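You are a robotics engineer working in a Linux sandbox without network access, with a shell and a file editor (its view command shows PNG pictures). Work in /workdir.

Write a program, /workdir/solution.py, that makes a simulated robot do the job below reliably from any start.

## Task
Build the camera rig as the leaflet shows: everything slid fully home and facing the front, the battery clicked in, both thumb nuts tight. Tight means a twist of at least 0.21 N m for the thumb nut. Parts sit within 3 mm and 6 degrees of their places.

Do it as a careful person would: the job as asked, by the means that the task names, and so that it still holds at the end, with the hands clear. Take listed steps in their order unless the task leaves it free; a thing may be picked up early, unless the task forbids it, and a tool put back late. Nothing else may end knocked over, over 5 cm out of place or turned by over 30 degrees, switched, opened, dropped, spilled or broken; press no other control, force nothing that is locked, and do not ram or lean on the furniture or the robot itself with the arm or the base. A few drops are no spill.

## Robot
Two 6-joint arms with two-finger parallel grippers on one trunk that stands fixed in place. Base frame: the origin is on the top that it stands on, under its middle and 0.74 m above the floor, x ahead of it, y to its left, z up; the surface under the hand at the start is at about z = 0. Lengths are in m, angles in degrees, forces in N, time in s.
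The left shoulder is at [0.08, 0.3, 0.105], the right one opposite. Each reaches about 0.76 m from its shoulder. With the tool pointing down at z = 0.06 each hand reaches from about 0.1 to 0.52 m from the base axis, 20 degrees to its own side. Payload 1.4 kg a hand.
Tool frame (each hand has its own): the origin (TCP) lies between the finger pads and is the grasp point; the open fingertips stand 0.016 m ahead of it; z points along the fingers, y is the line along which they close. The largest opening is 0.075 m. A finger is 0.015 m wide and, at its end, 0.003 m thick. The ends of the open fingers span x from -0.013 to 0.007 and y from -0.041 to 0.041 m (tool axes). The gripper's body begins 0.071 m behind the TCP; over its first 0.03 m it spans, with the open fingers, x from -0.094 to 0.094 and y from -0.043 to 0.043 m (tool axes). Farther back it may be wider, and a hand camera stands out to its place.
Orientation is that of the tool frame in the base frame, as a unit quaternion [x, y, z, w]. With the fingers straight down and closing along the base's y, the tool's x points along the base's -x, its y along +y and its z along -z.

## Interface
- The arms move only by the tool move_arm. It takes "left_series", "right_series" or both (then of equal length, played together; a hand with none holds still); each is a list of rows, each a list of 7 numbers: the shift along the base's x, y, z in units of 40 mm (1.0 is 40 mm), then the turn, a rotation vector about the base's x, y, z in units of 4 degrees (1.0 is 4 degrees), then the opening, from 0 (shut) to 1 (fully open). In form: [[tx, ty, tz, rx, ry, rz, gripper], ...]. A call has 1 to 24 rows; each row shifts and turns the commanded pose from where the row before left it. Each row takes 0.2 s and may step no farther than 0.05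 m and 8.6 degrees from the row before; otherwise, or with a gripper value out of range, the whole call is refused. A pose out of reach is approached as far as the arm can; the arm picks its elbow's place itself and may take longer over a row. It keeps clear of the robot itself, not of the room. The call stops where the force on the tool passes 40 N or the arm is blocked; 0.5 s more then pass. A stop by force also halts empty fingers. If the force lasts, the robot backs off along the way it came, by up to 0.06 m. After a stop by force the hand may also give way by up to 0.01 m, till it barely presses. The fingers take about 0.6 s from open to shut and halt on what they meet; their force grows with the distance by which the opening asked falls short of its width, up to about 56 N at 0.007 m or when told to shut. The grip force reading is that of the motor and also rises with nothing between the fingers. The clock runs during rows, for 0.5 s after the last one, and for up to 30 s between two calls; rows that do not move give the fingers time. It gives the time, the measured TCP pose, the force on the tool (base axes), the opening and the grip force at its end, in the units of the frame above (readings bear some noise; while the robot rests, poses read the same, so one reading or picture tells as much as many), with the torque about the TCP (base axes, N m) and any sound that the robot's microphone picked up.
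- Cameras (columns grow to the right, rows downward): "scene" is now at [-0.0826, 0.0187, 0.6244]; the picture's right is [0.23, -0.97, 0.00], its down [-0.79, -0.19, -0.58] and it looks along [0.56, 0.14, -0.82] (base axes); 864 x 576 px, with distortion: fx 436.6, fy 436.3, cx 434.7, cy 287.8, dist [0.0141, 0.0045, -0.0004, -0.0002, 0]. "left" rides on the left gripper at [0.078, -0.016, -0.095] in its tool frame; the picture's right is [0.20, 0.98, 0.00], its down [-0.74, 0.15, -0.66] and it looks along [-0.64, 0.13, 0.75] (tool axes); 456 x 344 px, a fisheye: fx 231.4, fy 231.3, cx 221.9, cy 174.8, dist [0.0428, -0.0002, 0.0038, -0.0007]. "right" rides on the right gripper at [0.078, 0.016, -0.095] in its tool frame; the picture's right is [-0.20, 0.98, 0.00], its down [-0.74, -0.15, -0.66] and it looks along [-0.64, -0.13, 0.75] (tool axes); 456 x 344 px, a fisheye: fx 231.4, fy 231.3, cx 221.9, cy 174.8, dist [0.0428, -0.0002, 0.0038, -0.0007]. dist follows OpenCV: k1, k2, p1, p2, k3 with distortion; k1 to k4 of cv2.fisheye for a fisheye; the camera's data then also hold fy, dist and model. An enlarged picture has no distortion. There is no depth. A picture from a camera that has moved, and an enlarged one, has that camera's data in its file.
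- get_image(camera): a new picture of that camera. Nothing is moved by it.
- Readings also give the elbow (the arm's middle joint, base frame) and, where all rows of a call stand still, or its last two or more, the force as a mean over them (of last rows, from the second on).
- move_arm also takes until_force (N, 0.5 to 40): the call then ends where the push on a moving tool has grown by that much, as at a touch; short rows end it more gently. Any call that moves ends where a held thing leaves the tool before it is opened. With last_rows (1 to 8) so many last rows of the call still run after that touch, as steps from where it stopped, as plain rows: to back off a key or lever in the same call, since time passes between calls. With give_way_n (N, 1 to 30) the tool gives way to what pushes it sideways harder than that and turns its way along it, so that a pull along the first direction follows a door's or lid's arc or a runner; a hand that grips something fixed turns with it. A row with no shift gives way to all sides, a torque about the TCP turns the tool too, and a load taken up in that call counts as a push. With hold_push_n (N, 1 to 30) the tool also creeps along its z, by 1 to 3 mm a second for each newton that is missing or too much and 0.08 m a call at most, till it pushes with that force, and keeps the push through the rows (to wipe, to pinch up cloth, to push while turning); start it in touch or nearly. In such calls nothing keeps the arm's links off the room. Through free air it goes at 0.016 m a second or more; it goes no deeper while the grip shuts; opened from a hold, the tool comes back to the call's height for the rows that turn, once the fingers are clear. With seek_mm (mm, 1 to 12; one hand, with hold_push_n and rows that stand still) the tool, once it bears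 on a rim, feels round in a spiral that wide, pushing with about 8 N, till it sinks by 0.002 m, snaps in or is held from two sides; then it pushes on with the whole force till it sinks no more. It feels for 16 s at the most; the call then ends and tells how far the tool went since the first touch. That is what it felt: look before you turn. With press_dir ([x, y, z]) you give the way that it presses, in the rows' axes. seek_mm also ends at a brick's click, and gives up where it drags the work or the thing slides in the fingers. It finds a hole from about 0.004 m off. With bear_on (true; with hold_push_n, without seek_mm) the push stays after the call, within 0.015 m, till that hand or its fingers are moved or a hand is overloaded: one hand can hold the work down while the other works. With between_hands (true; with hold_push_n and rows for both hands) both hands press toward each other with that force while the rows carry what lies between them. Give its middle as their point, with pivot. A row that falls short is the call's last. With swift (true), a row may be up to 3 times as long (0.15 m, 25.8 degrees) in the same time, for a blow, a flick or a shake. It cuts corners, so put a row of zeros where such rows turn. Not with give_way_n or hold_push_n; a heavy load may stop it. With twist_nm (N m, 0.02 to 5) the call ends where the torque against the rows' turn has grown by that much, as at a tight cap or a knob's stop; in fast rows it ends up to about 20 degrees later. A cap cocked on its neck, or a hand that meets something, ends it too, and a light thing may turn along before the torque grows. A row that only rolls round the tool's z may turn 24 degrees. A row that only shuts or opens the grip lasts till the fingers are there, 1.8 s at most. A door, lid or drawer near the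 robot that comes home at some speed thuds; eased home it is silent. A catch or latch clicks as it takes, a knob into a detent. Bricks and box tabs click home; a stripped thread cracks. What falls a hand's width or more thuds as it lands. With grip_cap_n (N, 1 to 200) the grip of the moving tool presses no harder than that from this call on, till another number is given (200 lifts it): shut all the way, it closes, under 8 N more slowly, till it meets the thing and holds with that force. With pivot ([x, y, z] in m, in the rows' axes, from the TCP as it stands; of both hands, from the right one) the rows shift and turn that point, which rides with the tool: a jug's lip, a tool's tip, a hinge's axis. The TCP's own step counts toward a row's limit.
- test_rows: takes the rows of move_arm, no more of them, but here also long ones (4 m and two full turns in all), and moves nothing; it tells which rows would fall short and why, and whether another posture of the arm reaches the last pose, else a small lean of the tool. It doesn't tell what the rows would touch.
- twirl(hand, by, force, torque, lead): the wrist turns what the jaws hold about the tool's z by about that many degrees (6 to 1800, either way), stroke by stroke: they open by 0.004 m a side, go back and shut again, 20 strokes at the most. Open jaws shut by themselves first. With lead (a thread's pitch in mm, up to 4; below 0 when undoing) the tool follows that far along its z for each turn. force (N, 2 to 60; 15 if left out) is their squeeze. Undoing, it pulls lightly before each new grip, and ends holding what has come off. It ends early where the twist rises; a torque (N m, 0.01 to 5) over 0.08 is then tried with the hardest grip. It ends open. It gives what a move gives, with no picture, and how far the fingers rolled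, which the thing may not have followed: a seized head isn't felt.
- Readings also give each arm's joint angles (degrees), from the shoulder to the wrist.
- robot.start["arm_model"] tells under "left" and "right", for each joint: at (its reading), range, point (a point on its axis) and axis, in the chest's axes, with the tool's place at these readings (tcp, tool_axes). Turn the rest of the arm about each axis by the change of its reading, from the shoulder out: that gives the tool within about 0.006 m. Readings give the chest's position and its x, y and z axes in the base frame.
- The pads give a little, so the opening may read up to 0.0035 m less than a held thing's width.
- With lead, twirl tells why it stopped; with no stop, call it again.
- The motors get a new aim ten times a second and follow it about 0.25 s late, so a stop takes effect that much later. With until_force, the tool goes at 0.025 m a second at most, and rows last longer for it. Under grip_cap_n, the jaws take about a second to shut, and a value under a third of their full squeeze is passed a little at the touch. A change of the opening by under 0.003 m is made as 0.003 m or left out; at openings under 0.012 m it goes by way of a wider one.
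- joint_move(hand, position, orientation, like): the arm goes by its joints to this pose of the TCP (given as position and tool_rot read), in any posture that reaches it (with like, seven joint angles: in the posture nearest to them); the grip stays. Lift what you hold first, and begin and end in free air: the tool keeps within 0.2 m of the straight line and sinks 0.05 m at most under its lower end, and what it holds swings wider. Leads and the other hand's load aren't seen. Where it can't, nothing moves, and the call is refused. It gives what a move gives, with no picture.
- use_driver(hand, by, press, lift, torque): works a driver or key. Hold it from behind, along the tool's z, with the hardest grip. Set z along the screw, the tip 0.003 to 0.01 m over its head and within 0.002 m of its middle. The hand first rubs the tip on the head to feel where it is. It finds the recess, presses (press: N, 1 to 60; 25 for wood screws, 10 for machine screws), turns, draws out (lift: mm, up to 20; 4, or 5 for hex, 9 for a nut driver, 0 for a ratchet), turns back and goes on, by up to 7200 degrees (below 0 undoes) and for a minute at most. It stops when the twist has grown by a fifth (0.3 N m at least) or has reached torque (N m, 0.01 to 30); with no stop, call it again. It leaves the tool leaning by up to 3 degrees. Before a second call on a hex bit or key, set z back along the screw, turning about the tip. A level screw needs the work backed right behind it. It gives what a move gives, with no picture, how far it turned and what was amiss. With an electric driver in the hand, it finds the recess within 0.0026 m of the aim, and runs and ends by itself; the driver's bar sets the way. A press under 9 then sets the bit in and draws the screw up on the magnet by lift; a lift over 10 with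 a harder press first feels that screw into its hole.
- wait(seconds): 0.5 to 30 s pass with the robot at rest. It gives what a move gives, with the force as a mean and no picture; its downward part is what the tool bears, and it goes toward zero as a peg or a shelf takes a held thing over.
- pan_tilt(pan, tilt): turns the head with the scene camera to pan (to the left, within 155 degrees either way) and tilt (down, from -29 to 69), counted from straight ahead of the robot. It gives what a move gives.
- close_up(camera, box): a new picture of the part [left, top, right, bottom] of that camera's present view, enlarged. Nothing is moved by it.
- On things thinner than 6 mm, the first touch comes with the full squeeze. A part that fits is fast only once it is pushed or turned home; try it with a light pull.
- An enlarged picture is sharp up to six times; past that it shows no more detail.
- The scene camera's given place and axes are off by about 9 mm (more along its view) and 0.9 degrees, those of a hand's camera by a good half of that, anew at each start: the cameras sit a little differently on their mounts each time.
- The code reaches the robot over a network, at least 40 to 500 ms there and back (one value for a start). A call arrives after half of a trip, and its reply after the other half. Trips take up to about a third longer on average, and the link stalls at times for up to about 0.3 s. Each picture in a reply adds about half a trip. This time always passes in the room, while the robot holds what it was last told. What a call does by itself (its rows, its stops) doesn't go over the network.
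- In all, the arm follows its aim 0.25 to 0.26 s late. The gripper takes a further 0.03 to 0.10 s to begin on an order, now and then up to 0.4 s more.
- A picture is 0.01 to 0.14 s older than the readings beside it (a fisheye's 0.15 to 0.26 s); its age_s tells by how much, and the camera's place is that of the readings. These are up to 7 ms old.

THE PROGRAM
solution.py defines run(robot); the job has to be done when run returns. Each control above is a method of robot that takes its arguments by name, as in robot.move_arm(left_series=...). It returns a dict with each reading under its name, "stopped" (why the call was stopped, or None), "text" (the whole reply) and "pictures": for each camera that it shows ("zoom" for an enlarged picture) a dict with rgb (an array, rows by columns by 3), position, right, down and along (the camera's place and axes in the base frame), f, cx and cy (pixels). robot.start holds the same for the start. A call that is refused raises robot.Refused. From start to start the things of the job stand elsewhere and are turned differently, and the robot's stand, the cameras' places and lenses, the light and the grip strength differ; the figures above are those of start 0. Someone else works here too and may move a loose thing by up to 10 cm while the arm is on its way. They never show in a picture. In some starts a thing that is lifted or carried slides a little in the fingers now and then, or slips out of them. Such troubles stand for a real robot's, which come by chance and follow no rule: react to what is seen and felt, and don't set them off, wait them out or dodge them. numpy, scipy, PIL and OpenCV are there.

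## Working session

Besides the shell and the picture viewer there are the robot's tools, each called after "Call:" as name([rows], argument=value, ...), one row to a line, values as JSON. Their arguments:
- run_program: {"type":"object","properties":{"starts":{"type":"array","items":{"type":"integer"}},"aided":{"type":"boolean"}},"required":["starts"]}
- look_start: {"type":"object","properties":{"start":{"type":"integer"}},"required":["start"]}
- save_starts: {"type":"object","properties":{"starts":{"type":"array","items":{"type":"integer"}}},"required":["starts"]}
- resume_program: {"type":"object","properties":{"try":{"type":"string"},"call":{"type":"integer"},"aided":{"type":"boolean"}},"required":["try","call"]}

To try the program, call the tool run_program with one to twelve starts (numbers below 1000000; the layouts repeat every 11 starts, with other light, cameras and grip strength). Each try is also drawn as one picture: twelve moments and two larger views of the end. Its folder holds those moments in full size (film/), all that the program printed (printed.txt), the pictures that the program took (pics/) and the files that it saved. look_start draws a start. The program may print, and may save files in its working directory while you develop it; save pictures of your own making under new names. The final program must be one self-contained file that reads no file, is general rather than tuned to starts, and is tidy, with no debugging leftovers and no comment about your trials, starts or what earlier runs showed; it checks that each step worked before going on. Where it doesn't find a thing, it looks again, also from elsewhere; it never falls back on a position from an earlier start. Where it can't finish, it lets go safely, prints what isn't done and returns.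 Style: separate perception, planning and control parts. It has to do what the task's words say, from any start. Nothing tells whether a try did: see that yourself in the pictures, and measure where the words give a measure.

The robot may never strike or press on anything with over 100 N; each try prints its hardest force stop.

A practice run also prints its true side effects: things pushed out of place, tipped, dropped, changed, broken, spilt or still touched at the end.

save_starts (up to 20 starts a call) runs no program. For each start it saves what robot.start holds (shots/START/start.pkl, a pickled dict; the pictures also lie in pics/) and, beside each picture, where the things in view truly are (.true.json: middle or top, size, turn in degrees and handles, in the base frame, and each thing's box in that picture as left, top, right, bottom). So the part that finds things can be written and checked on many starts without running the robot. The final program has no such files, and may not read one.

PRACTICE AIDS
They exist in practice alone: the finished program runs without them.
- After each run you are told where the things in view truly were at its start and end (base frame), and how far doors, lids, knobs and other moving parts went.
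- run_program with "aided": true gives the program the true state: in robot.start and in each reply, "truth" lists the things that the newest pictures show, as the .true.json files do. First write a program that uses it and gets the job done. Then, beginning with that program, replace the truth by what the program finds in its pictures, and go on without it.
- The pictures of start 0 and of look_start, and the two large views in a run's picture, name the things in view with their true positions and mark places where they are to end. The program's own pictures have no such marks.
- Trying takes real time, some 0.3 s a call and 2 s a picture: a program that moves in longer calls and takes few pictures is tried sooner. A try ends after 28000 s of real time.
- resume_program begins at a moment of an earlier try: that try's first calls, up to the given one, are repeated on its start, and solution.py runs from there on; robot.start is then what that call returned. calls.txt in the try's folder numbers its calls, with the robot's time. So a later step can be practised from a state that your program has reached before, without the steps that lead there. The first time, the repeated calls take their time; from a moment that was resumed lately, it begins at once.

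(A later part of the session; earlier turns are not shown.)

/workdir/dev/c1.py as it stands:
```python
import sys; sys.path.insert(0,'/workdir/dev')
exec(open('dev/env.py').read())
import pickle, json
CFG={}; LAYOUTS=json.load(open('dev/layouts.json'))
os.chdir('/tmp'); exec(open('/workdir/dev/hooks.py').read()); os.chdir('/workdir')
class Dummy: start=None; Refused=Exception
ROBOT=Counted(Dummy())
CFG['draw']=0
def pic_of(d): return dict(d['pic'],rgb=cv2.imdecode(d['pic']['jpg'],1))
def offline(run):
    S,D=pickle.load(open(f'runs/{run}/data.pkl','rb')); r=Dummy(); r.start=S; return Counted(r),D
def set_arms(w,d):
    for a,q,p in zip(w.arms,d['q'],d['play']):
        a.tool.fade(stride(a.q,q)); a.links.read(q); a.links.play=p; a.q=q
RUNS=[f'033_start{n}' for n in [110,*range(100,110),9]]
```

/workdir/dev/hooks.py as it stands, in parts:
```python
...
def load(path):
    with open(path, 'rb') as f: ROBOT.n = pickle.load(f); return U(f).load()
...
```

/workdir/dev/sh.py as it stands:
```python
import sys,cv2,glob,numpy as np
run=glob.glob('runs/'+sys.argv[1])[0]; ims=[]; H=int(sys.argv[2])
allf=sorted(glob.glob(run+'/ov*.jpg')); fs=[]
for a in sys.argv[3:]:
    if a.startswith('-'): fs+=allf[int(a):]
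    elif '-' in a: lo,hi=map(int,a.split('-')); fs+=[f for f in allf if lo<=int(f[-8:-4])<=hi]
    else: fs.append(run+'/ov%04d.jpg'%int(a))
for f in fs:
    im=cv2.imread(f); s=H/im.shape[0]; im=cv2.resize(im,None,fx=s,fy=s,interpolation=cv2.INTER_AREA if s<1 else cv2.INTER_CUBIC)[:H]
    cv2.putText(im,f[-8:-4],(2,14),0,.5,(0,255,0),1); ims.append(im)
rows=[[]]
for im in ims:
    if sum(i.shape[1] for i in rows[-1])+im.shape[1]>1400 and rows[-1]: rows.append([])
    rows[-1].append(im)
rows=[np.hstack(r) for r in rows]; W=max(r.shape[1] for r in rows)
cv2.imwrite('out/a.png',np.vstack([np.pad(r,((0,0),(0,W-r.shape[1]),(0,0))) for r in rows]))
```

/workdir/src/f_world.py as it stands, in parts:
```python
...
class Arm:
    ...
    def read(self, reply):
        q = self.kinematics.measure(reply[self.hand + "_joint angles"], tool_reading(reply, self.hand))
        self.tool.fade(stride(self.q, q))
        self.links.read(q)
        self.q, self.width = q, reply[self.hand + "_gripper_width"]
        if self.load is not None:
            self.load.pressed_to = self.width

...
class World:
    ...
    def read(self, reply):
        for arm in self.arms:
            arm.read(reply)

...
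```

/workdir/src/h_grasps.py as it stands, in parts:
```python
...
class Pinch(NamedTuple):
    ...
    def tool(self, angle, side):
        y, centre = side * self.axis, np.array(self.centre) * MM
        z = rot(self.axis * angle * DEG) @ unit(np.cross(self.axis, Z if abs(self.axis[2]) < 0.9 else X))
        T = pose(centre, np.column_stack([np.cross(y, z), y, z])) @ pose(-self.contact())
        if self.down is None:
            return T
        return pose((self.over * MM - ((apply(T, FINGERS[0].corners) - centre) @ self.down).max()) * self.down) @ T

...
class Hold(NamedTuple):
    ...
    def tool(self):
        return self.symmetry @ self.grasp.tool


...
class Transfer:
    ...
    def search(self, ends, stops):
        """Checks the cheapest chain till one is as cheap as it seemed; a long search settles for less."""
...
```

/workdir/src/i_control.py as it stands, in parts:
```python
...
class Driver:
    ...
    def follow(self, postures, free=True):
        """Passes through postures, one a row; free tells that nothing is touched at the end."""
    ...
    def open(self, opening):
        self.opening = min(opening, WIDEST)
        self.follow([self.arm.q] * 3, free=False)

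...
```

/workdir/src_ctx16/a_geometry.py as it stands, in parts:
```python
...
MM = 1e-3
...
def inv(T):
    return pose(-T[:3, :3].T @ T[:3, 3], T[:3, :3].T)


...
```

```bash
cd /workdir; for s in 167 168 169 170 171 172 173 174 175 176 177 178; do echo "--- $s"; grep -B2 -A40 "FORCED MEND" runs/086_start$s/log.txt | cut -c1-140 | grep -vE "^\S+\s+(see|trials) |sight (cam|hood|light|filt)|go_to|SAVED|FINI" | head -16; done
```

```text
--- 167
1051   sight windshield True short -0.1 beside 1.3 turn 2.4 askew 1.3
1051 FORCED MEND
1063   home_in 0.88
1063   reach [-0.9 -0.1 0.1 -0.2 -0.2 0.1]
1064   regrasp short -0.3 beside 1.4 turn 1.4 w 32.4
1065   slide_to     short -0.9 beside 1.7 turn 0.2 [-0. -3.  2.]
1067   home_in 0.72
1073   sight windshield True short 0.2 beside 0.9 turn 1.5 askew 1.3
1080   sight microphone True short 1.3 beside 0.7 turn 0.4
--- 168
1095   sight windshield True short 1.0 beside 0.6 turn 3.2 askew 0.6
1095 FORCED MEND
1105   reach [0.9 0.2 0.8 0.3 0.4 0.1]
1106   regrasp short 0.5 beside 1.1 turn 1.3 w 30.0
1107   slide_to     short -0.5 beside 2.0 turn 0.6 [ 2. -7.  4.]
1114   sight windshield True short 1.2 beside 1.1 turn 1.3 askew 0.3
1121   sight microphone True short 0.9 beside 0.8 turn 1.4
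1123   sight windshield True short 0.8 beside 1.1 turn 0.9 askew 0.8
--- 169
1030   sight windshield True short 0.4 beside 1.4 turn 1.7 askew 0.9
1030 FORCED MEND
1043   reach [1.2 -1.3 -1.1 -0.0 0.5 -0.2]
1044   regrasp short -0.3 beside 1.1 turn 1.6 w 30.8
1045   slide_to     short -1.7 beside 1.9 turn 0.6 [ 1. -2. -3.]
1052   sight windshield True short 0.6 beside 0.2 turn 1.5 askew 0.7
1060   sight microphone True short 1.2 beside 0.2 turn 2.0
1062   sight windshield True short 0.7 beside 1.1 turn 1.3 askew 1.2
--- 170
973   sight windshield True short 1.1 beside 0.4 turn 1.5 askew 1.0
973 FORCED MEND
978   reach [-0.6 -0.5 -0.8 -0.1 0.0 -0.1]
979   regrasp short 0.4 beside 0.4 turn 1.2 w 30.7
980   slide_to     short -1.0 beside 1.0 turn 0.6 [ 1. -3.  1.]
987   sight windshield True short 0.2 beside 1.3 turn 2.0 askew 1.7
995   sight microphone True short 1.3 beside 0.9 turn 2.8
997   sight windshield True short 1.9 beside 1.2 turn 1.1 askew 2.7
--- 171
959   sight windshield True short 0.7 beside 1.4 turn 1.9 askew 1.9
959 FORCED MEND
968   home_in 1.00
968   reach [0.7 0.6 0.5 -0.1 0.2 0.0]
969   regrasp short 0.1 beside 0.5 turn 0.6 w 31.5
970   slide_to     short -1.4 beside 1.7 turn 0.4 [ 2. -5.  1.]
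973   home_in 0.58
979   sight windshield True short 3.4 beside 0.6 turn 0.7 askew 0.7
987   sight microphone True short 1.8 beside 0.2 turn 2.2
--- 172
958   sight windshield True short 0.6 beside 1.4 turn 0.7 askew 0.7
958 FORCED MEND
964   reach [-0.6 0.2 -0.1 0.1 -0.3 0.2]
965   regrasp short 0.4 beside 1.1 turn 0.5 w 32.0
966   slide_to     short -0.1 beside 1.8 turn 0.2 [ 3. -5.  1.]
973   sight windshield True short 0.5 beside 1.6 turn 1.6 askew 0.3
980   sight microphone True short 1.3 beside 0.2 turn 1.1
982   sight windshield True short 0.4 beside 1.1 turn 0.8 askew 1.3
--- 173
941   sight windshield True short 0.8 beside 1.6 turn 1.7 askew 0.4
941 FORCED MEND
948   reach [-0.2 -0.3 -0.5 0.1 0.1 -0.1]
949   regrasp short 0.6 beside 1.3 turn 1.1 w 32.2
950   slide_to     short -0.9 beside 1.7 turn 0.7 [-4. -2.  1.]
957   sight windshield True short 0.6 beside 0.6 turn 0.2 askew 0.3
964   sight microphone True short 1.1 beside 0.4 turn 1.7
966   sight windshield True short 0.5 beside 1.2 turn 0.8 askew 1.4
--- 174
961   sight windshield True short 0.7 beside 0.6 turn 1.5 askew 0.5
961 FORCED MEND
976   home_in 0.83
976   reach [0.4 -0.7 0.3 0.3 0.1 -0.2]
977   regrasp short 0.5 beside 1.1 turn 1.2 w 30.2
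978   slide_to     short -0.6 beside 1.1 turn 0.1 [ 2. -7.  2.]
985   sight windshield True short 0.6 beside 1.1 turn 0.6 askew 1.4
993   sight microphone True short 1.7 beside 0.8 turn 1.4
995   sight windshield True short 0.5 beside 1.2 turn 0.9 askew 2.3
--- 175
999   sight windshield True short 0.4 beside 1.2 turn 0.7 askew 1.1
999 FORCED MEND
1007   reach [0.9 0.0 0.1 0.0 0.2 0.1]
1008   regrasp short 0.5 beside 0.4 turn 0.6 w 31.9
1009   slide_to     short 0.0 beside 0.5 turn 0.3 [-0. -7. -0.]
1016   sight windshield True short 0.2 beside 0.6 turn 1.1 askew 0.4
1023   sight microphone True short 1.0 beside 0.2 turn 0.7
1025   sight windshield True short 0.7 beside 1.5 turn 0.2 askew 2.1
--- 176
1255   sight windshield True short 0.3 beside 0.8 turn 2.4 askew 0.9
1255 FORCED MEND
1266   reach [-1.5 -1.6 0.6 0.4 -0.5 -0.2]
1267   regrasp short 0.6 beside 0.4 turn 0.7 w 31.8
1268   slide_to     short -0.3 beside 0.2 turn 0.1 [ 2. -9.  2.]
1275   sight windshield True short 1.0 beside 1.0 turn 0.6 askew 0.9
1283   sight microphone True short 1.2 beside 0.8 turn 0.8
1285   sight windshield True short 1.1 beside 1.4 turn 0.7 askew 1.3
--- 177
1086   sight windshield True short 0.7 beside 1.3 turn 1.3 askew 0.5
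1086 FORCED MEND
1098   reach [0.7 1.0 -0.8 -0.1 -0.1 -0.1]
1099   regrasp short 0.6 beside 0.7 turn 0.7 w 31.9
1100   slide_to     short -0.7 beside 1.5 turn 0.1 [ 1. -2. -2.]
1103   home_in 0.46
1109   sight windshield True short 0.7 beside 1.0 turn 1.0 askew 0.5
1117   sight microphone True short 0.9 beside 0.3 turn 1.1
1119   sight windshield True short 2.2 beside 0.8 turn 1.2 askew 1.0
--- 178
971   sight windshield True short 0.7 beside 1.2 turn 0.9 askew 0.7
971 FORCED MEND
982   reach [0.6 -1.5 0.4 0.5 0.2 0.1]
983   regrasp short 0.6 beside 1.3 turn 0.4 w 30.1
984   slide_to     short -0.4 beside 1.5 turn 0.8 [ 2. -5. -0.]
991   sight windshield True short 1.2 beside 1.3 turn 0.8 askew 1.0
998   sight microphone True short 1.0 beside 0.2 turn 1.3
1000   sight windshield True short 0.3 beside 1.0 turn 0.1 askew 1.1
```

```bash
cd /workdir; for s in 170 171; do echo "--- $s"; grep -A200 "FORCED MEND" runs/086_start$s/log.txt | cut -c1-140 | grep -vE "^\S+\s+(see|trials) |sight (cam|hood|light|filt)|go_to|SAVED|FINI" | tail -n +8; done; python3 dev/sh.py '086_start171' 330 959-1030
```

```text
--- 170
1000   sight windshield True short 3.1 beside 1.9 turn 0.8 askew 3.4
1000   has_shifted True
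1000 ===== windshield cpu 127 20:40:34
1008   reach [-0.3 -0.6 -1.1 -0.2 -0.2 0.1]
1009   regrasp short 1.6 beside 1.3 turn 0.4 w 31.3
1010   slide_to     short -0.2 beside 1.6 turn 0.4 [ 4. -5.  1.]
1014   home_in 0.94
1020   sight windshield True short 3.8 beside 1.1 turn 2.6 askew 0.8
1026   sight windshield True short 4.6 beside 1.1 turn 1.8 askew 0.7
1026 TROUBLE the windshield does not sit as it should
1026 ===== windshield cpu 131 20:41:21
1036   reach [-0.9 -1.2 0.7 0.2 -0.4 0.1]
1037   regrasp short 4.1 beside 1.8 turn 1.6 w 32.2
1038   slide_to     short -1.8 beside 2.4 turn 1.3 [-3. -2.  2.]
1042   home_in 0.87
1048   sight windshield True short 1.4 beside 1.4 turn 1.5 askew 0.3
--- 171
987   sight microphone True short 1.8 beside 0.2 turn 2.2
989   sight windshield True short 2.8 beside 1.1 turn 1.6 askew 1.3
993   sight windshield True short 2.5 beside 0.8 turn 0.8 askew 0.4
993   has_shifted True
993 ===== windshield cpu 134 20:43:52
1001   reach [-0.1 -2.1 0.2 0.3 -0.1 -0.1]
1002   regrasp short 2.0 beside 1.3 turn 1.2 w 32.3
1003   slide_to     short 0.0 beside 0.9 turn 0.3 [ 3. -9.  2.]
1010   sight windshield True short 10.0 beside 0.2 turn 0.1 askew 1.1
1014   sight windshield True short 11.0 beside 2.7 turn 1.0 askew 1.4
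1014 TROUBLE the windshield does not sit as it should
1014 ===== windshield cpu 138 20:44:26
1023   home_in 0.87
1023   reach [-0.3 0.2 0.8 -0.2 -0.1 -0.0]
1024   regrasp short 10.2 beside 1.8 turn 1.1 w 31.5
1025   slide_to     short 1.4 beside 3.6 turn 1.2 [-1. -1.  1.]
1026   slide_to     short -1.0 beside 2.5 turn 0.8 [ 1. -6. -1.]
1033   sight windshield True short 11.5 beside 1.7 turn 2.8 askew 1.0
1037   sight windshield True short 11.9 beside 1.8 turn 1.7 askew 0.8
1037 TROUBLE the windshield does not sit as it should
1037 ===== windshield cpu 142 20:45:04
1045   reach [0.5 -2.2 -1.1 0.4 0.2 -0.1]
1046   regrasp short 11.6 beside 2.7 turn 2.5 w 30.4
1047   slide_to     short 1.7 beside 3.9 turn 1.6 [ 1. -2. -0.]
1048   slide_to     short -1.0 beside 1.8 turn 0.7 [-0. -9.  1.]
1055   sight windshield True short 5.4 beside 1.1 turn 0.6 askew 0.5
1060   sight windshield True short 5.5 beside 1.1 turn 1.4 askew 1.3
1060 TROUBLE the windshield does not sit as it should
```

View /workdir/out/a.png

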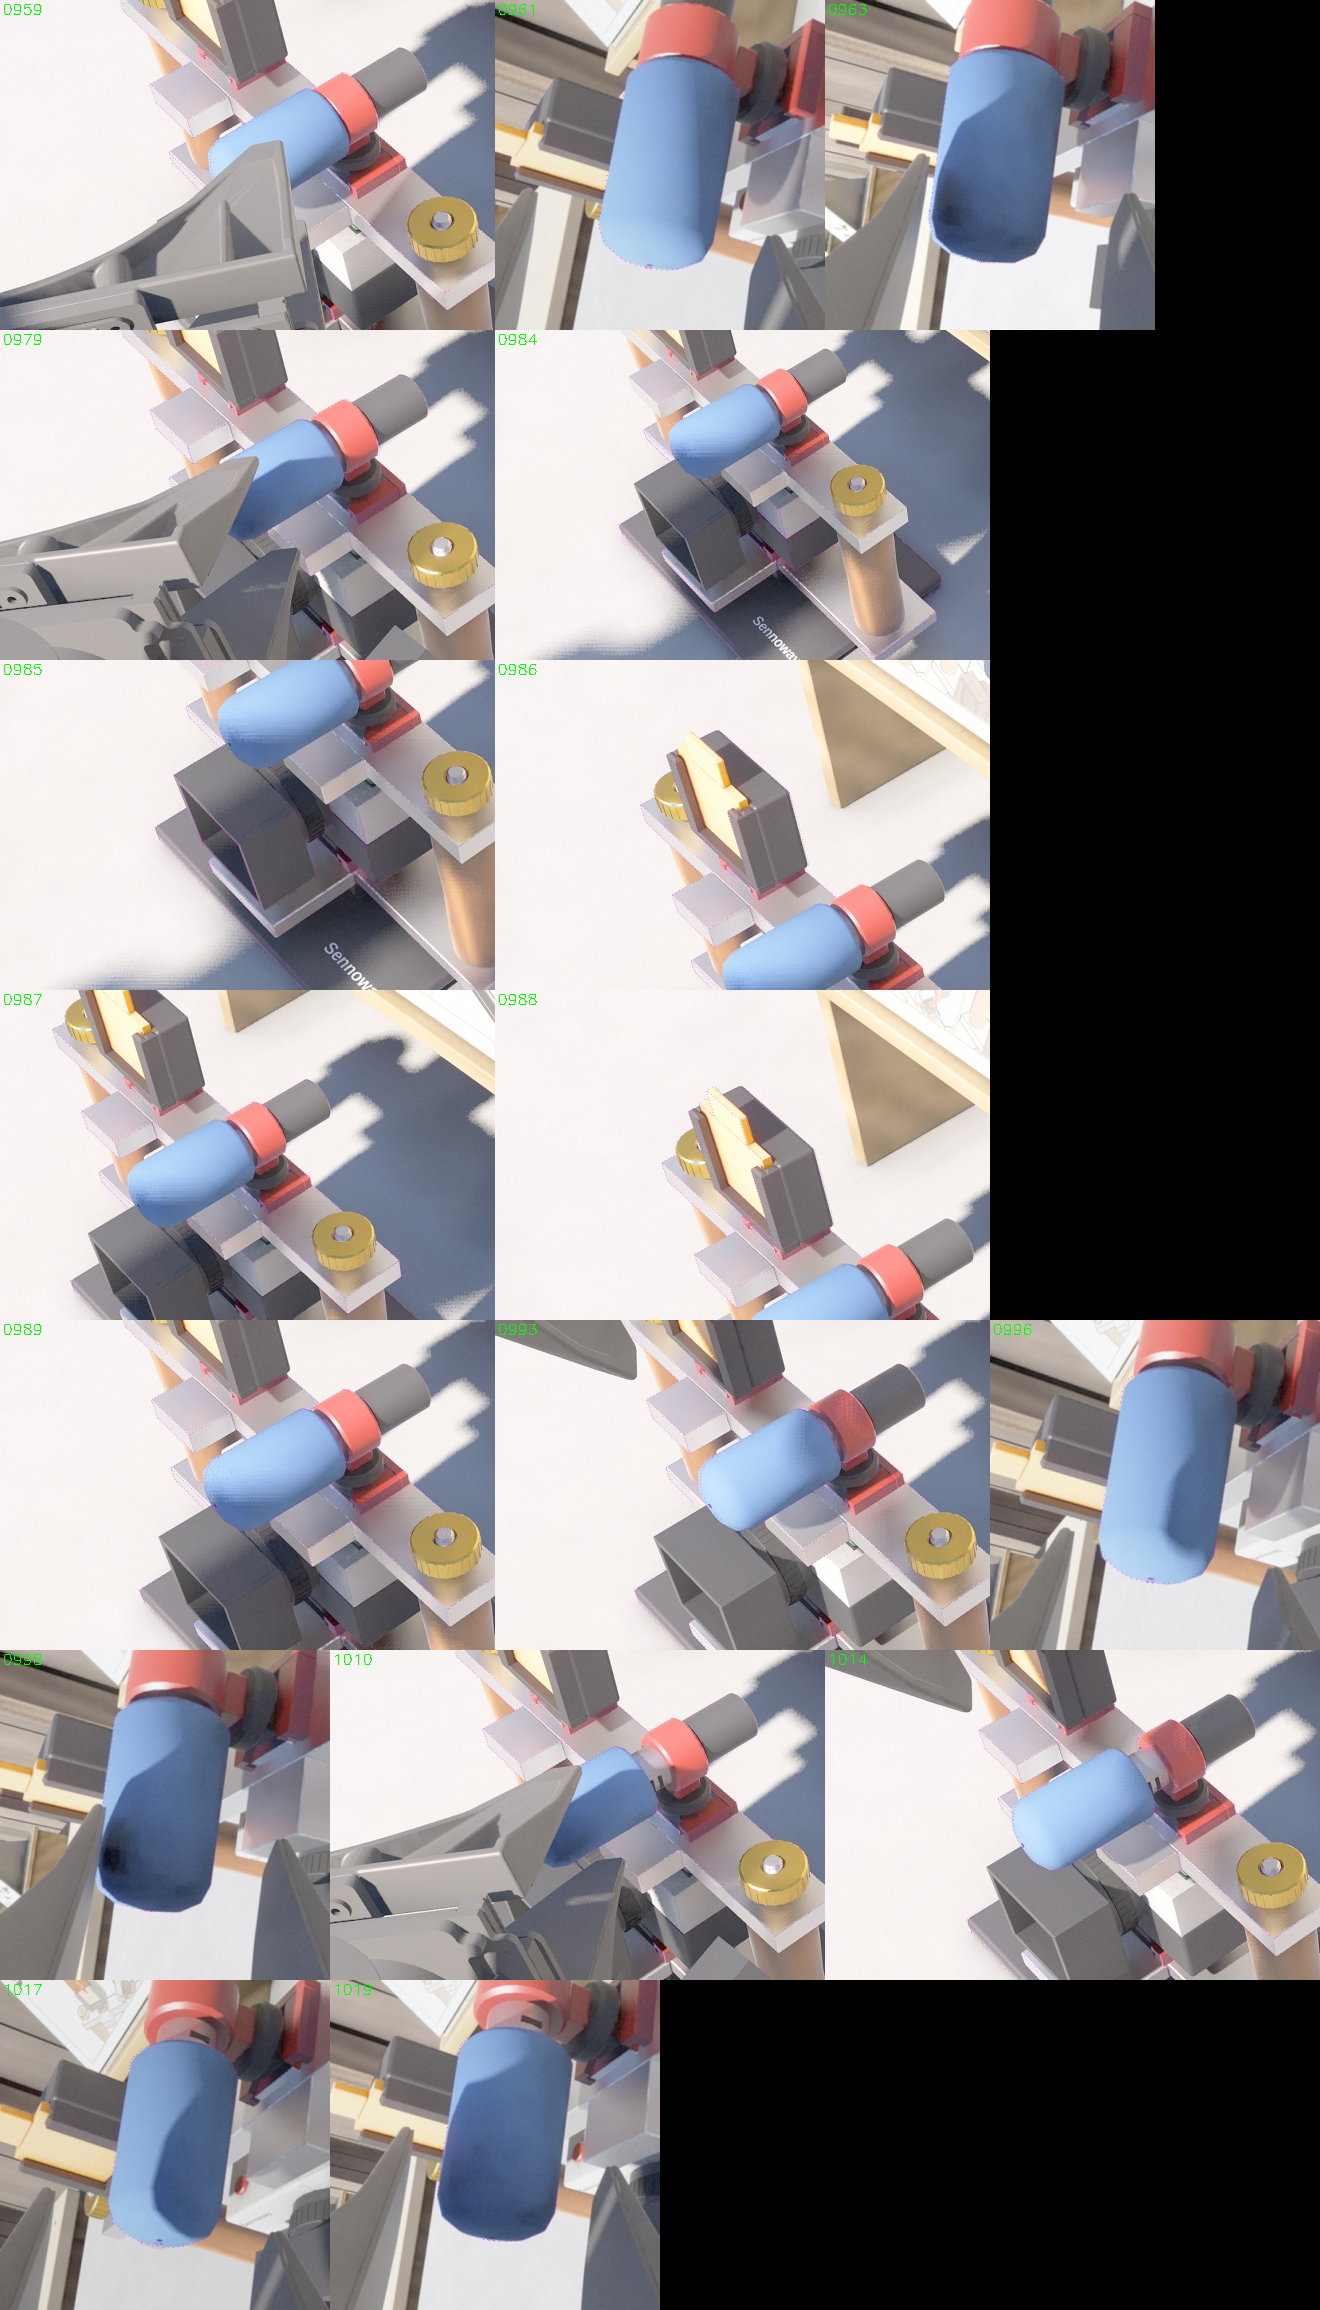

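```bash
cd /workdir; grep -n "follow.pkl" -B6 -A3 dev/hooks.py | cut -c1-260; cat > dev/d4.py <<'E'
exec(open('dev/c1.py').read())
import glob
job=load('/workdir/runs/086_start171/state_filter.pkl'); K={a.hand:a.kinematics for a in job.world.arms}
for run in sorted(glob.glob('runs/08[456]_start*')):
    F=[]
    try:
        with open(run+'/follow.pkl','rb') as f:
            while True: F.append(pickle.load(f))
    except (EOFError,FileNotFoundError): pass
    S=[(int(l.split()[0]),float(re.search(r'short (\S+)',l)[1])) for l in open(run+'/log.txt') if 'sight windshield' in l]
    out=[]
    for i in range(1,len(F)-1):
        if F[i-1]['load']=='windshield' and F[i]['load'] is None:
            Ts=[K[F[i]['hand']].tool(F[j]['q']) for j in (i-1,i,i+1)]
            T=Ts[1]
            if T[2,3]<0.1: continue
            n=F[i].get('n'); s=next((s for m,s in S if m>=n),None) if n else None
            d=(inv(T)@Ts[2])[:3,3]/MM
            out.append(f"{F[i]['hand'][0]} yz{T[2,1]:+.2f} zz{T[2,2]:+.2f} back{d.round()} -> {s}")
    print(run[5:],' | '.join(out))
E
python3 dev/d4.py
```

```text
54-    T = leg.body.pose() @ leg.pick.tool()
55-    return f"{leg.body.kind} {leg.pick.arm.hand[0]}{leg.pick.grasp.pinch.centre}{'S'*leg.pick.grasp.skewed}{np.arccos(-T[2,2])/DEG:.0f}deg cost {leg.cost:.1f} " + ('PASS' if leg.taker else 'seat' if leg.goal is None else f'put {leg.goal[:2,3].round(2)}')
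56-spy(None, 'plan_leg', lambda r, *a: (describe(r),))
57-spy(None, 'plan_stroke', lambda r, *a: (r and (r[0].hand, round(np.arccos(-r[1].tool[2, 2]) / DEG), 6 * len(r[2]) - 6),))
58-_learn = Driver.learn
59-def _l(s, start):
60:    with open('follow.pkl', 'ab') as f: pickle.dump(dict(hand=s.arm.hand, start=start, q=s.arm.q, miss=s.command - s.lean * s.friction - s.bearing(s.arm.q) - s.arm.q, lean=s.lean.copy(), friction=s.friction.copy(), load=s.arm.load and s.arm.load.kind), f)
61-    _learn(s, start)
62-Driver.learn = _l
63-spy(Driver, 'has_lost_load', lambda r, s, look: ('ALARM', r, f'w {s.arm.width/MM:.1f}') if look else None)
084_start143 r yz+0.00 zz-0.87 back[ 50. 329.   1.] -> None
084_start144 r yz-0.00 zz-0.87 back[ 505.  199. -322.] -> None
084_start145 
084_start146 
084_start147 
084_start148 r yz-0.98 zz-0.14 back[ 2.  2. 31.] -> None
084_start149 l yz-0.00 zz-0.86 back[  71. -171.   69.] -> None
084_start150 
084_start151 r yz+0.01 zz-0.82 back[-47.  -1.  79.] -> None
084_start152 l yz+0.01 zz-0.86 back[ -38. -206.  136.] -> None | r yz-0.00 zz-0.87 back[ 554.  208. -362.] -> None
084_start153 
084_start154 r yz+0.00 zz-0.86 back[164. 298. -32.] -> None
085_start155 r yz-0.01 zz-0.87 back[122. 336. -60.] -> None
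085_start156 
085_start157 
085_start158 
085_start159 
085_start160 
085_start161 
085_start162 r yz+0.01 zz-0.82 back[-47.  -0.  80.] -> None
085_start163 l yz-0.00 zz-0.86 back[  24. -139.  105.] -> None | r yz+0.01 zz-0.86 back[ 539.   92. -350.] -> None
085_start164 
085_start165 
085_start166 
086_start167 r yz-0.00 zz-0.86 back[200. 331. -66.] -> None
086_start168 r yz+0.01 zz-0.87 back[121. 363.   2.] -> None
086_start169 r yz+0.00 zz-0.87 back[177. 273. -68.] -> None
086_start170 r yz-0.97 zz-0.21 back[ 0.  1. 29.] -> None
086_start171 l yz-0.07 zz-0.88 back[-180.  173. -217.] -> None | l yz-0.98 zz-0.12 back[-4. 13. 30.] -> None
086_start172 l yz-1.00 zz+0.04 back[-0. -1. 28.] -> None
086_start173 r yz+1.00 zz-0.03 back[ 3. -0. 29.] -> None
086_start174 l yz+0.00 zz-0.87 back[  19. -144.  101.] -> None | r yz-0.01 zz-0.87 back[107. 297.  -3.] -> None
086_start175 l yz+0.97 zz-0.09 back[-1. -2. 26.] -> None
086_start176 r yz+0.01 zz-0.86 back[ 94. 360. -12.] -> None
086_start177 r yz-0.00 zz-0.86 back[132. 352.  -1.] -> None
086_start178 r yz+0.00 zz-0.86 back[199. 329. -70.] -> None
```

```bash
cd /workdir; ls; wc -l src/*.py; diff -rq src src_ctx16; ls runs | tail -15
```

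```text
dev
old
out
pics
runs
shots
solution.py
src
src_ctx10
src_ctx11
src_ctx12
src_ctx13
src_ctx14
src_ctx15
src_ctx16
src_ctx6
src_ctx8
src_ctx9
start0
   215 src/a_geometry.py
   271 src/b_solids.py
   118 src/c_models.py
   247 src/d_vision.py
   142 src/d_wsearch.py
   227 src/e_belief.py
   330 src/f_world.py
   282 src/f_xfinder.py
   146 src/g_paths.py
   629 src/h_grasps.py
    54 src/h_looks.py
   283 src/i_control.py
   139 src/i_scout.py
   687 src/j_skills.py
   113 src/k_job.py
  3883 total
Files src/f_world.py and src_ctx16/f_world.py differ
Files src/f_xfinder.py and src_ctx16/f_xfinder.py differ
Files src/g_paths.py and src_ctx16/g_paths.py differ
Files src/h_grasps.py and src_ctx16/h_grasps.py differ
Files src/i_control.py and src_ctx16/i_control.py differ
Files src/i_scout.py and src_ctx16/i_scout.py differ
Files src/j_skills.py and src_ctx16/j_skills.py differ
Files src/k_job.py and src_ctx16/k_job.py differ
085_start164
085_start165
085_start166
086_start167
086_start168
086_start169
086_start170
086_start171
086_start172
086_start173
086_start174
086_start175
086_start176
086_start177
086_start178
```

```bash
cd /workdir; grep -n "^class \|^def \|    def " src/j_skills.py src/k_job.py src/h_grasps.py
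```

```text
src/j_skills.py:7:class Handler:
src/j_skills.py:12:    def __init__(self, world, drivers, scout):
src/j_skills.py:15:    def opening_for(self, body, hold):
src/j_skills.py:23:    def reach(self, body, hold, opening, tolerance=1.5 * MM):
src/j_skills.py:27:        def aim(back):
src/j_skills.py:30:        def miss():
src/j_skills.py:49:    def seize(self, body, hold, gently=False):
src/j_skills.py:58:    def change_cradle(self, deeper):
src/j_skills.py:61:    def is_held(self, arm):
src/j_skills.py:68:    def take(self, body, hold):
src/j_skills.py:77:    def check_load(self, arm):
src/j_skills.py:81:    def has_room(self, arm, poses):
src/j_skills.py:87:    def check_room(self, arm, poses):
src/j_skills.py:91:    def pick(self, body, hold, gently):
src/j_skills.py:112:    def open_hand(self, arm, parent, room=12 * MM):
src/j_skills.py:119:    def back_off(self, arm):
src/j_skills.py:122:    def put(self, arm, goal, height=0.0):
src/j_skills.py:147:    def set_down(self, arm):
src/j_skills.py:157:    def give_up_lost(self, arm):
src/j_skills.py:164:    def get_clear(self, arm):
src/j_skills.py:173:    def hand_over(self, giver, goal, taker):
src/j_skills.py:188:    def begin(self, leg):
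src/j_skills.py:200:    def fetch(self, body, joint, host):
src/j_skills.py:227:class Fitting:
src/j_skills.py:234:    def __init__(self, handler, joint, body, host):
src/j_skills.py:240:    def misfit(self):
src/j_skills.py:248:    def short(self):
src/j_skills.py:251:    def engaged(self):
src/j_skills.py:255:    def seated(self, tolerance):
src/j_skills.py:259:    def expect_seat(self, shift_mm, turn_deg):
src/j_skills.py:265:    def aim(self, T):
src/j_skills.py:269:    def work_with(self, arm):
src/j_skills.py:272:    def study(self, radius):
src/j_skills.py:279:    def sight(self, cameras):
src/j_skills.py:286:    def inspect(self, arm):
src/j_skills.py:291:    def has_shifted(self):
src/j_skills.py:297:    def look_closer(self):
src/j_skills.py:302:    def way_in(self):
src/j_skills.py:305:    def approach(self):
src/j_skills.py:320:    def push(self, postures, force, down=1.0):
src/j_skills.py:327:    def slide_to(self, short, down=1.0):
src/j_skills.py:330:    def wiggle(self, force, down=1.0):
src/j_skills.py:337:    def hover_for(self, dither):
src/j_skills.py:340:    def misses(self, hover):
src/j_skills.py:343:    def off_line(self, hover):
src/j_skills.py:346:    def line_up(self, hover):
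src/j_skills.py:352:    def move_in(self, hover, rate):
src/j_skills.py:357:    def touch_mouth(self, dither):
src/j_skills.py:361:    def is_in(self, depth, look):
src/j_skills.py:369:    def goes_in(self, attempt):
src/j_skills.py:372:    def enter(self):
src/j_skills.py:385:    def draw_out(self, gap):
src/j_skills.py:390:    def advance(self):
src/j_skills.py:404:    def drive_home(self):
src/j_skills.py:420:    def release(self):
src/j_skills.py:427:    def regrasp(self):
src/j_skills.py:438:    def mend(self):
src/j_skills.py:443:    def finish(self, tolerance):
src/j_skills.py:450:    def break_off(self):
src/j_skills.py:461:    def may_keep_hold(self):
src/j_skills.py:466:    def run(self, tolerance):
src/j_skills.py:480:class Shoeing(Fitting):
src/j_skills.py:485:    def goes_in(self, attempt):
src/j_skills.py:493:class Latching(Fitting):
src/j_skills.py:498:    def click(self):
src/j_skills.py:500:        def top():
src/j_skills.py:503:        def aim(height):
src/j_skills.py:530:    def finish(self, tolerance):
src/j_skills.py:538:class Screwing(Fitting):
src/j_skills.py:543:    def twist(self, axis):
src/j_skills.py:547:    def tighten(self):
src/j_skills.py:549:        def axis():
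src/j_skills.py:552:        def arc():
src/j_skills.py:555:        def stroke(down):
src/j_skills.py:588:    def finish(self, tolerance):
src/j_skills.py:595:class Sleeving(Fitting):
src/j_skills.py:600:    def may_keep_hold(self):
src/j_skills.py:603:    def enter(self):
src/j_skills.py:624:    def sight(self, cameras):
src/j_skills.py:626:        def put(short):
src/j_skills.py:629:        def evidence(short):
src/j_skills.py:645:    def askew(self):
src/j_skills.py:650:    def square_seat(self):
src/j_skills.py:653:    def seated(self, tolerance):
src/j_skills.py:656:    def advance(self):
src/j_skills.py:665:    def drive_home(self):
src/j_skills.py:674:    def mend(self):
src/k_job.py:7:class Job:
src/k_job.py:13:    def __init__(self, robot):
src/k_job.py:20:    def persist(self, action, attempts):
src/k_job.py:31:    def part_for(self, joint):
src/k_job.py:39:    def fitting_for(self, joint):
src/k_job.py:42:    def clear_up(self, keep):
src/k_job.py:59:    def is_busy(self):
src/k_job.py:62:    def fit(self, joint, tolerance):
src/k_job.py:75:    def refit(self, joint):
src/k_job.py:79:    def review(self, joints):
src/k_job.py:86:    def build(self):
src/k_job.py:97:    def finished(self):
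src/k_job.py:100:    def withdraw(self):
src/k_job.py:104:    def run(self):
src/k_job.py:112:def run(robot):
src/h_grasps.py:7:class Pinch(NamedTuple):
src/h_grasps.py:22:    def contact(self):
src/h_grasps.py:26:    def opening(self):
src/h_grasps.py:29:    def tool(self, angle, side):
src/h_grasps.py:37:    def tools(self, step):
src/h_grasps.py:42:def all_round(axis, *pinches):
src/h_grasps.py:47:class Grasp(NamedTuple):
src/h_grasps.py:54:    def pads(self):
src/h_grasps.py:57:    def width(self):
src/h_grasps.py:60:    def fills(self, opening):
src/h_grasps.py:69:def spins(axis, centre, count):
src/h_grasps.py:74:def finger_points(opening, step=3 * MM):
src/h_grasps.py:78:def above_table(hand, tools):
src/h_grasps.py:84:class Handling:
src/h_grasps.py:90:    def __init__(self, kind, mass, squeeze, pinches, spares, symmetries=np.eye(4)[None], rests=(np.eye(3),)):
src/h_grasps.py:96:    def clears(self, T, points, gap):
src/h_grasps.py:101:    def admits(self, pinch):
src/h_grasps.py:108:    def foreshortening(self, T):
src/h_grasps.py:112:    def square_grasps(self):
src/h_grasps.py:120:    def skewed_tools(self, pinch, squares, upright):
src/h_grasps.py:128:    def awkward_grasps(self, arms, T, random):
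src/h_grasps.py:190:class Joint(NamedTuple):
src/h_grasps.py:206:    def at(self, short, above=0.0):
src/h_grasps.py:210:    def entry(self, gap):
src/h_grasps.py:214:    def symmetry_toward(self, T):
src/h_grasps.py:237:def rest(kind, rotation=None):
src/h_grasps.py:247:def lift_of(arm, kind, T):
src/h_grasps.py:257:def comfort(arm, tools):
src/h_grasps.py:264:def crowding(gap):
src/h_grasps.py:268:class Sites:
src/h_grasps.py:271:    def __init__(self, transfer, arm, paths, way=None):
src/h_grasps.py:289:    def check(self, place, grasp):
src/h_grasps.py:308:    def distrust(self):
src/h_grasps.py:312:    def ill_fame(self, tool):
src/h_grasps.py:317:    def brittleness(self, tools, grasp):
src/h_grasps.py:323:    def symmetry(self, place, grasp):
src/h_grasps.py:326:    def hold(self, place, grasp):
src/h_grasps.py:329:    def sound(self, count):
src/h_grasps.py:339:class Hold(NamedTuple):
src/h_grasps.py:345:    def tool(self):
src/h_grasps.py:349:class Leg(NamedTuple):
src/h_grasps.py:359:class Transfer:
src/h_grasps.py:364:    def __init__(self, world, body, grasps=None, awkward=False, ignored=(), shunned=None):
src/h_grasps.py:375:    def on_table(self, poses):
src/h_grasps.py:379:    def at_seat(self, joint, host):
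src/h_grasps.py:384:    def free_spots(self):
src/h_grasps.py:405:    def add_stages(self, rests, height=0.0):
src/h_grasps.py:413:    def cheapest(self, ends, stops):
src/h_grasps.py:430:    def search(self, ends, stops):
src/h_grasps.py:447:    def least(self, ends):
src/h_grasps.py:455:    def from_hand_to_hand(self, seats):
src/h_grasps.py:469:    def to_seat(self, joint, host):
src/h_grasps.py:482:    def aside(self):
src/h_grasps.py:490:def hands_agree(giver, taker):
src/h_grasps.py:505:def can_come(world, body, place, hold, postures, other, other_q):
src/h_grasps.py:517:def meeting_place(world, body, giver, taker, random):
src/h_grasps.py:532:def plan_leg(world, body, joint, host):
src/h_grasps.py:551:def plan_regrasp(world, body, joint, host):
src/h_grasps.py:561:def plan_set_down(world, arm, any_way, height):
src/h_grasps.py:580:def plan_press(world, body, point, onward):
src/h_grasps.py:608:def plan_stroke(world, nut, axis):
```

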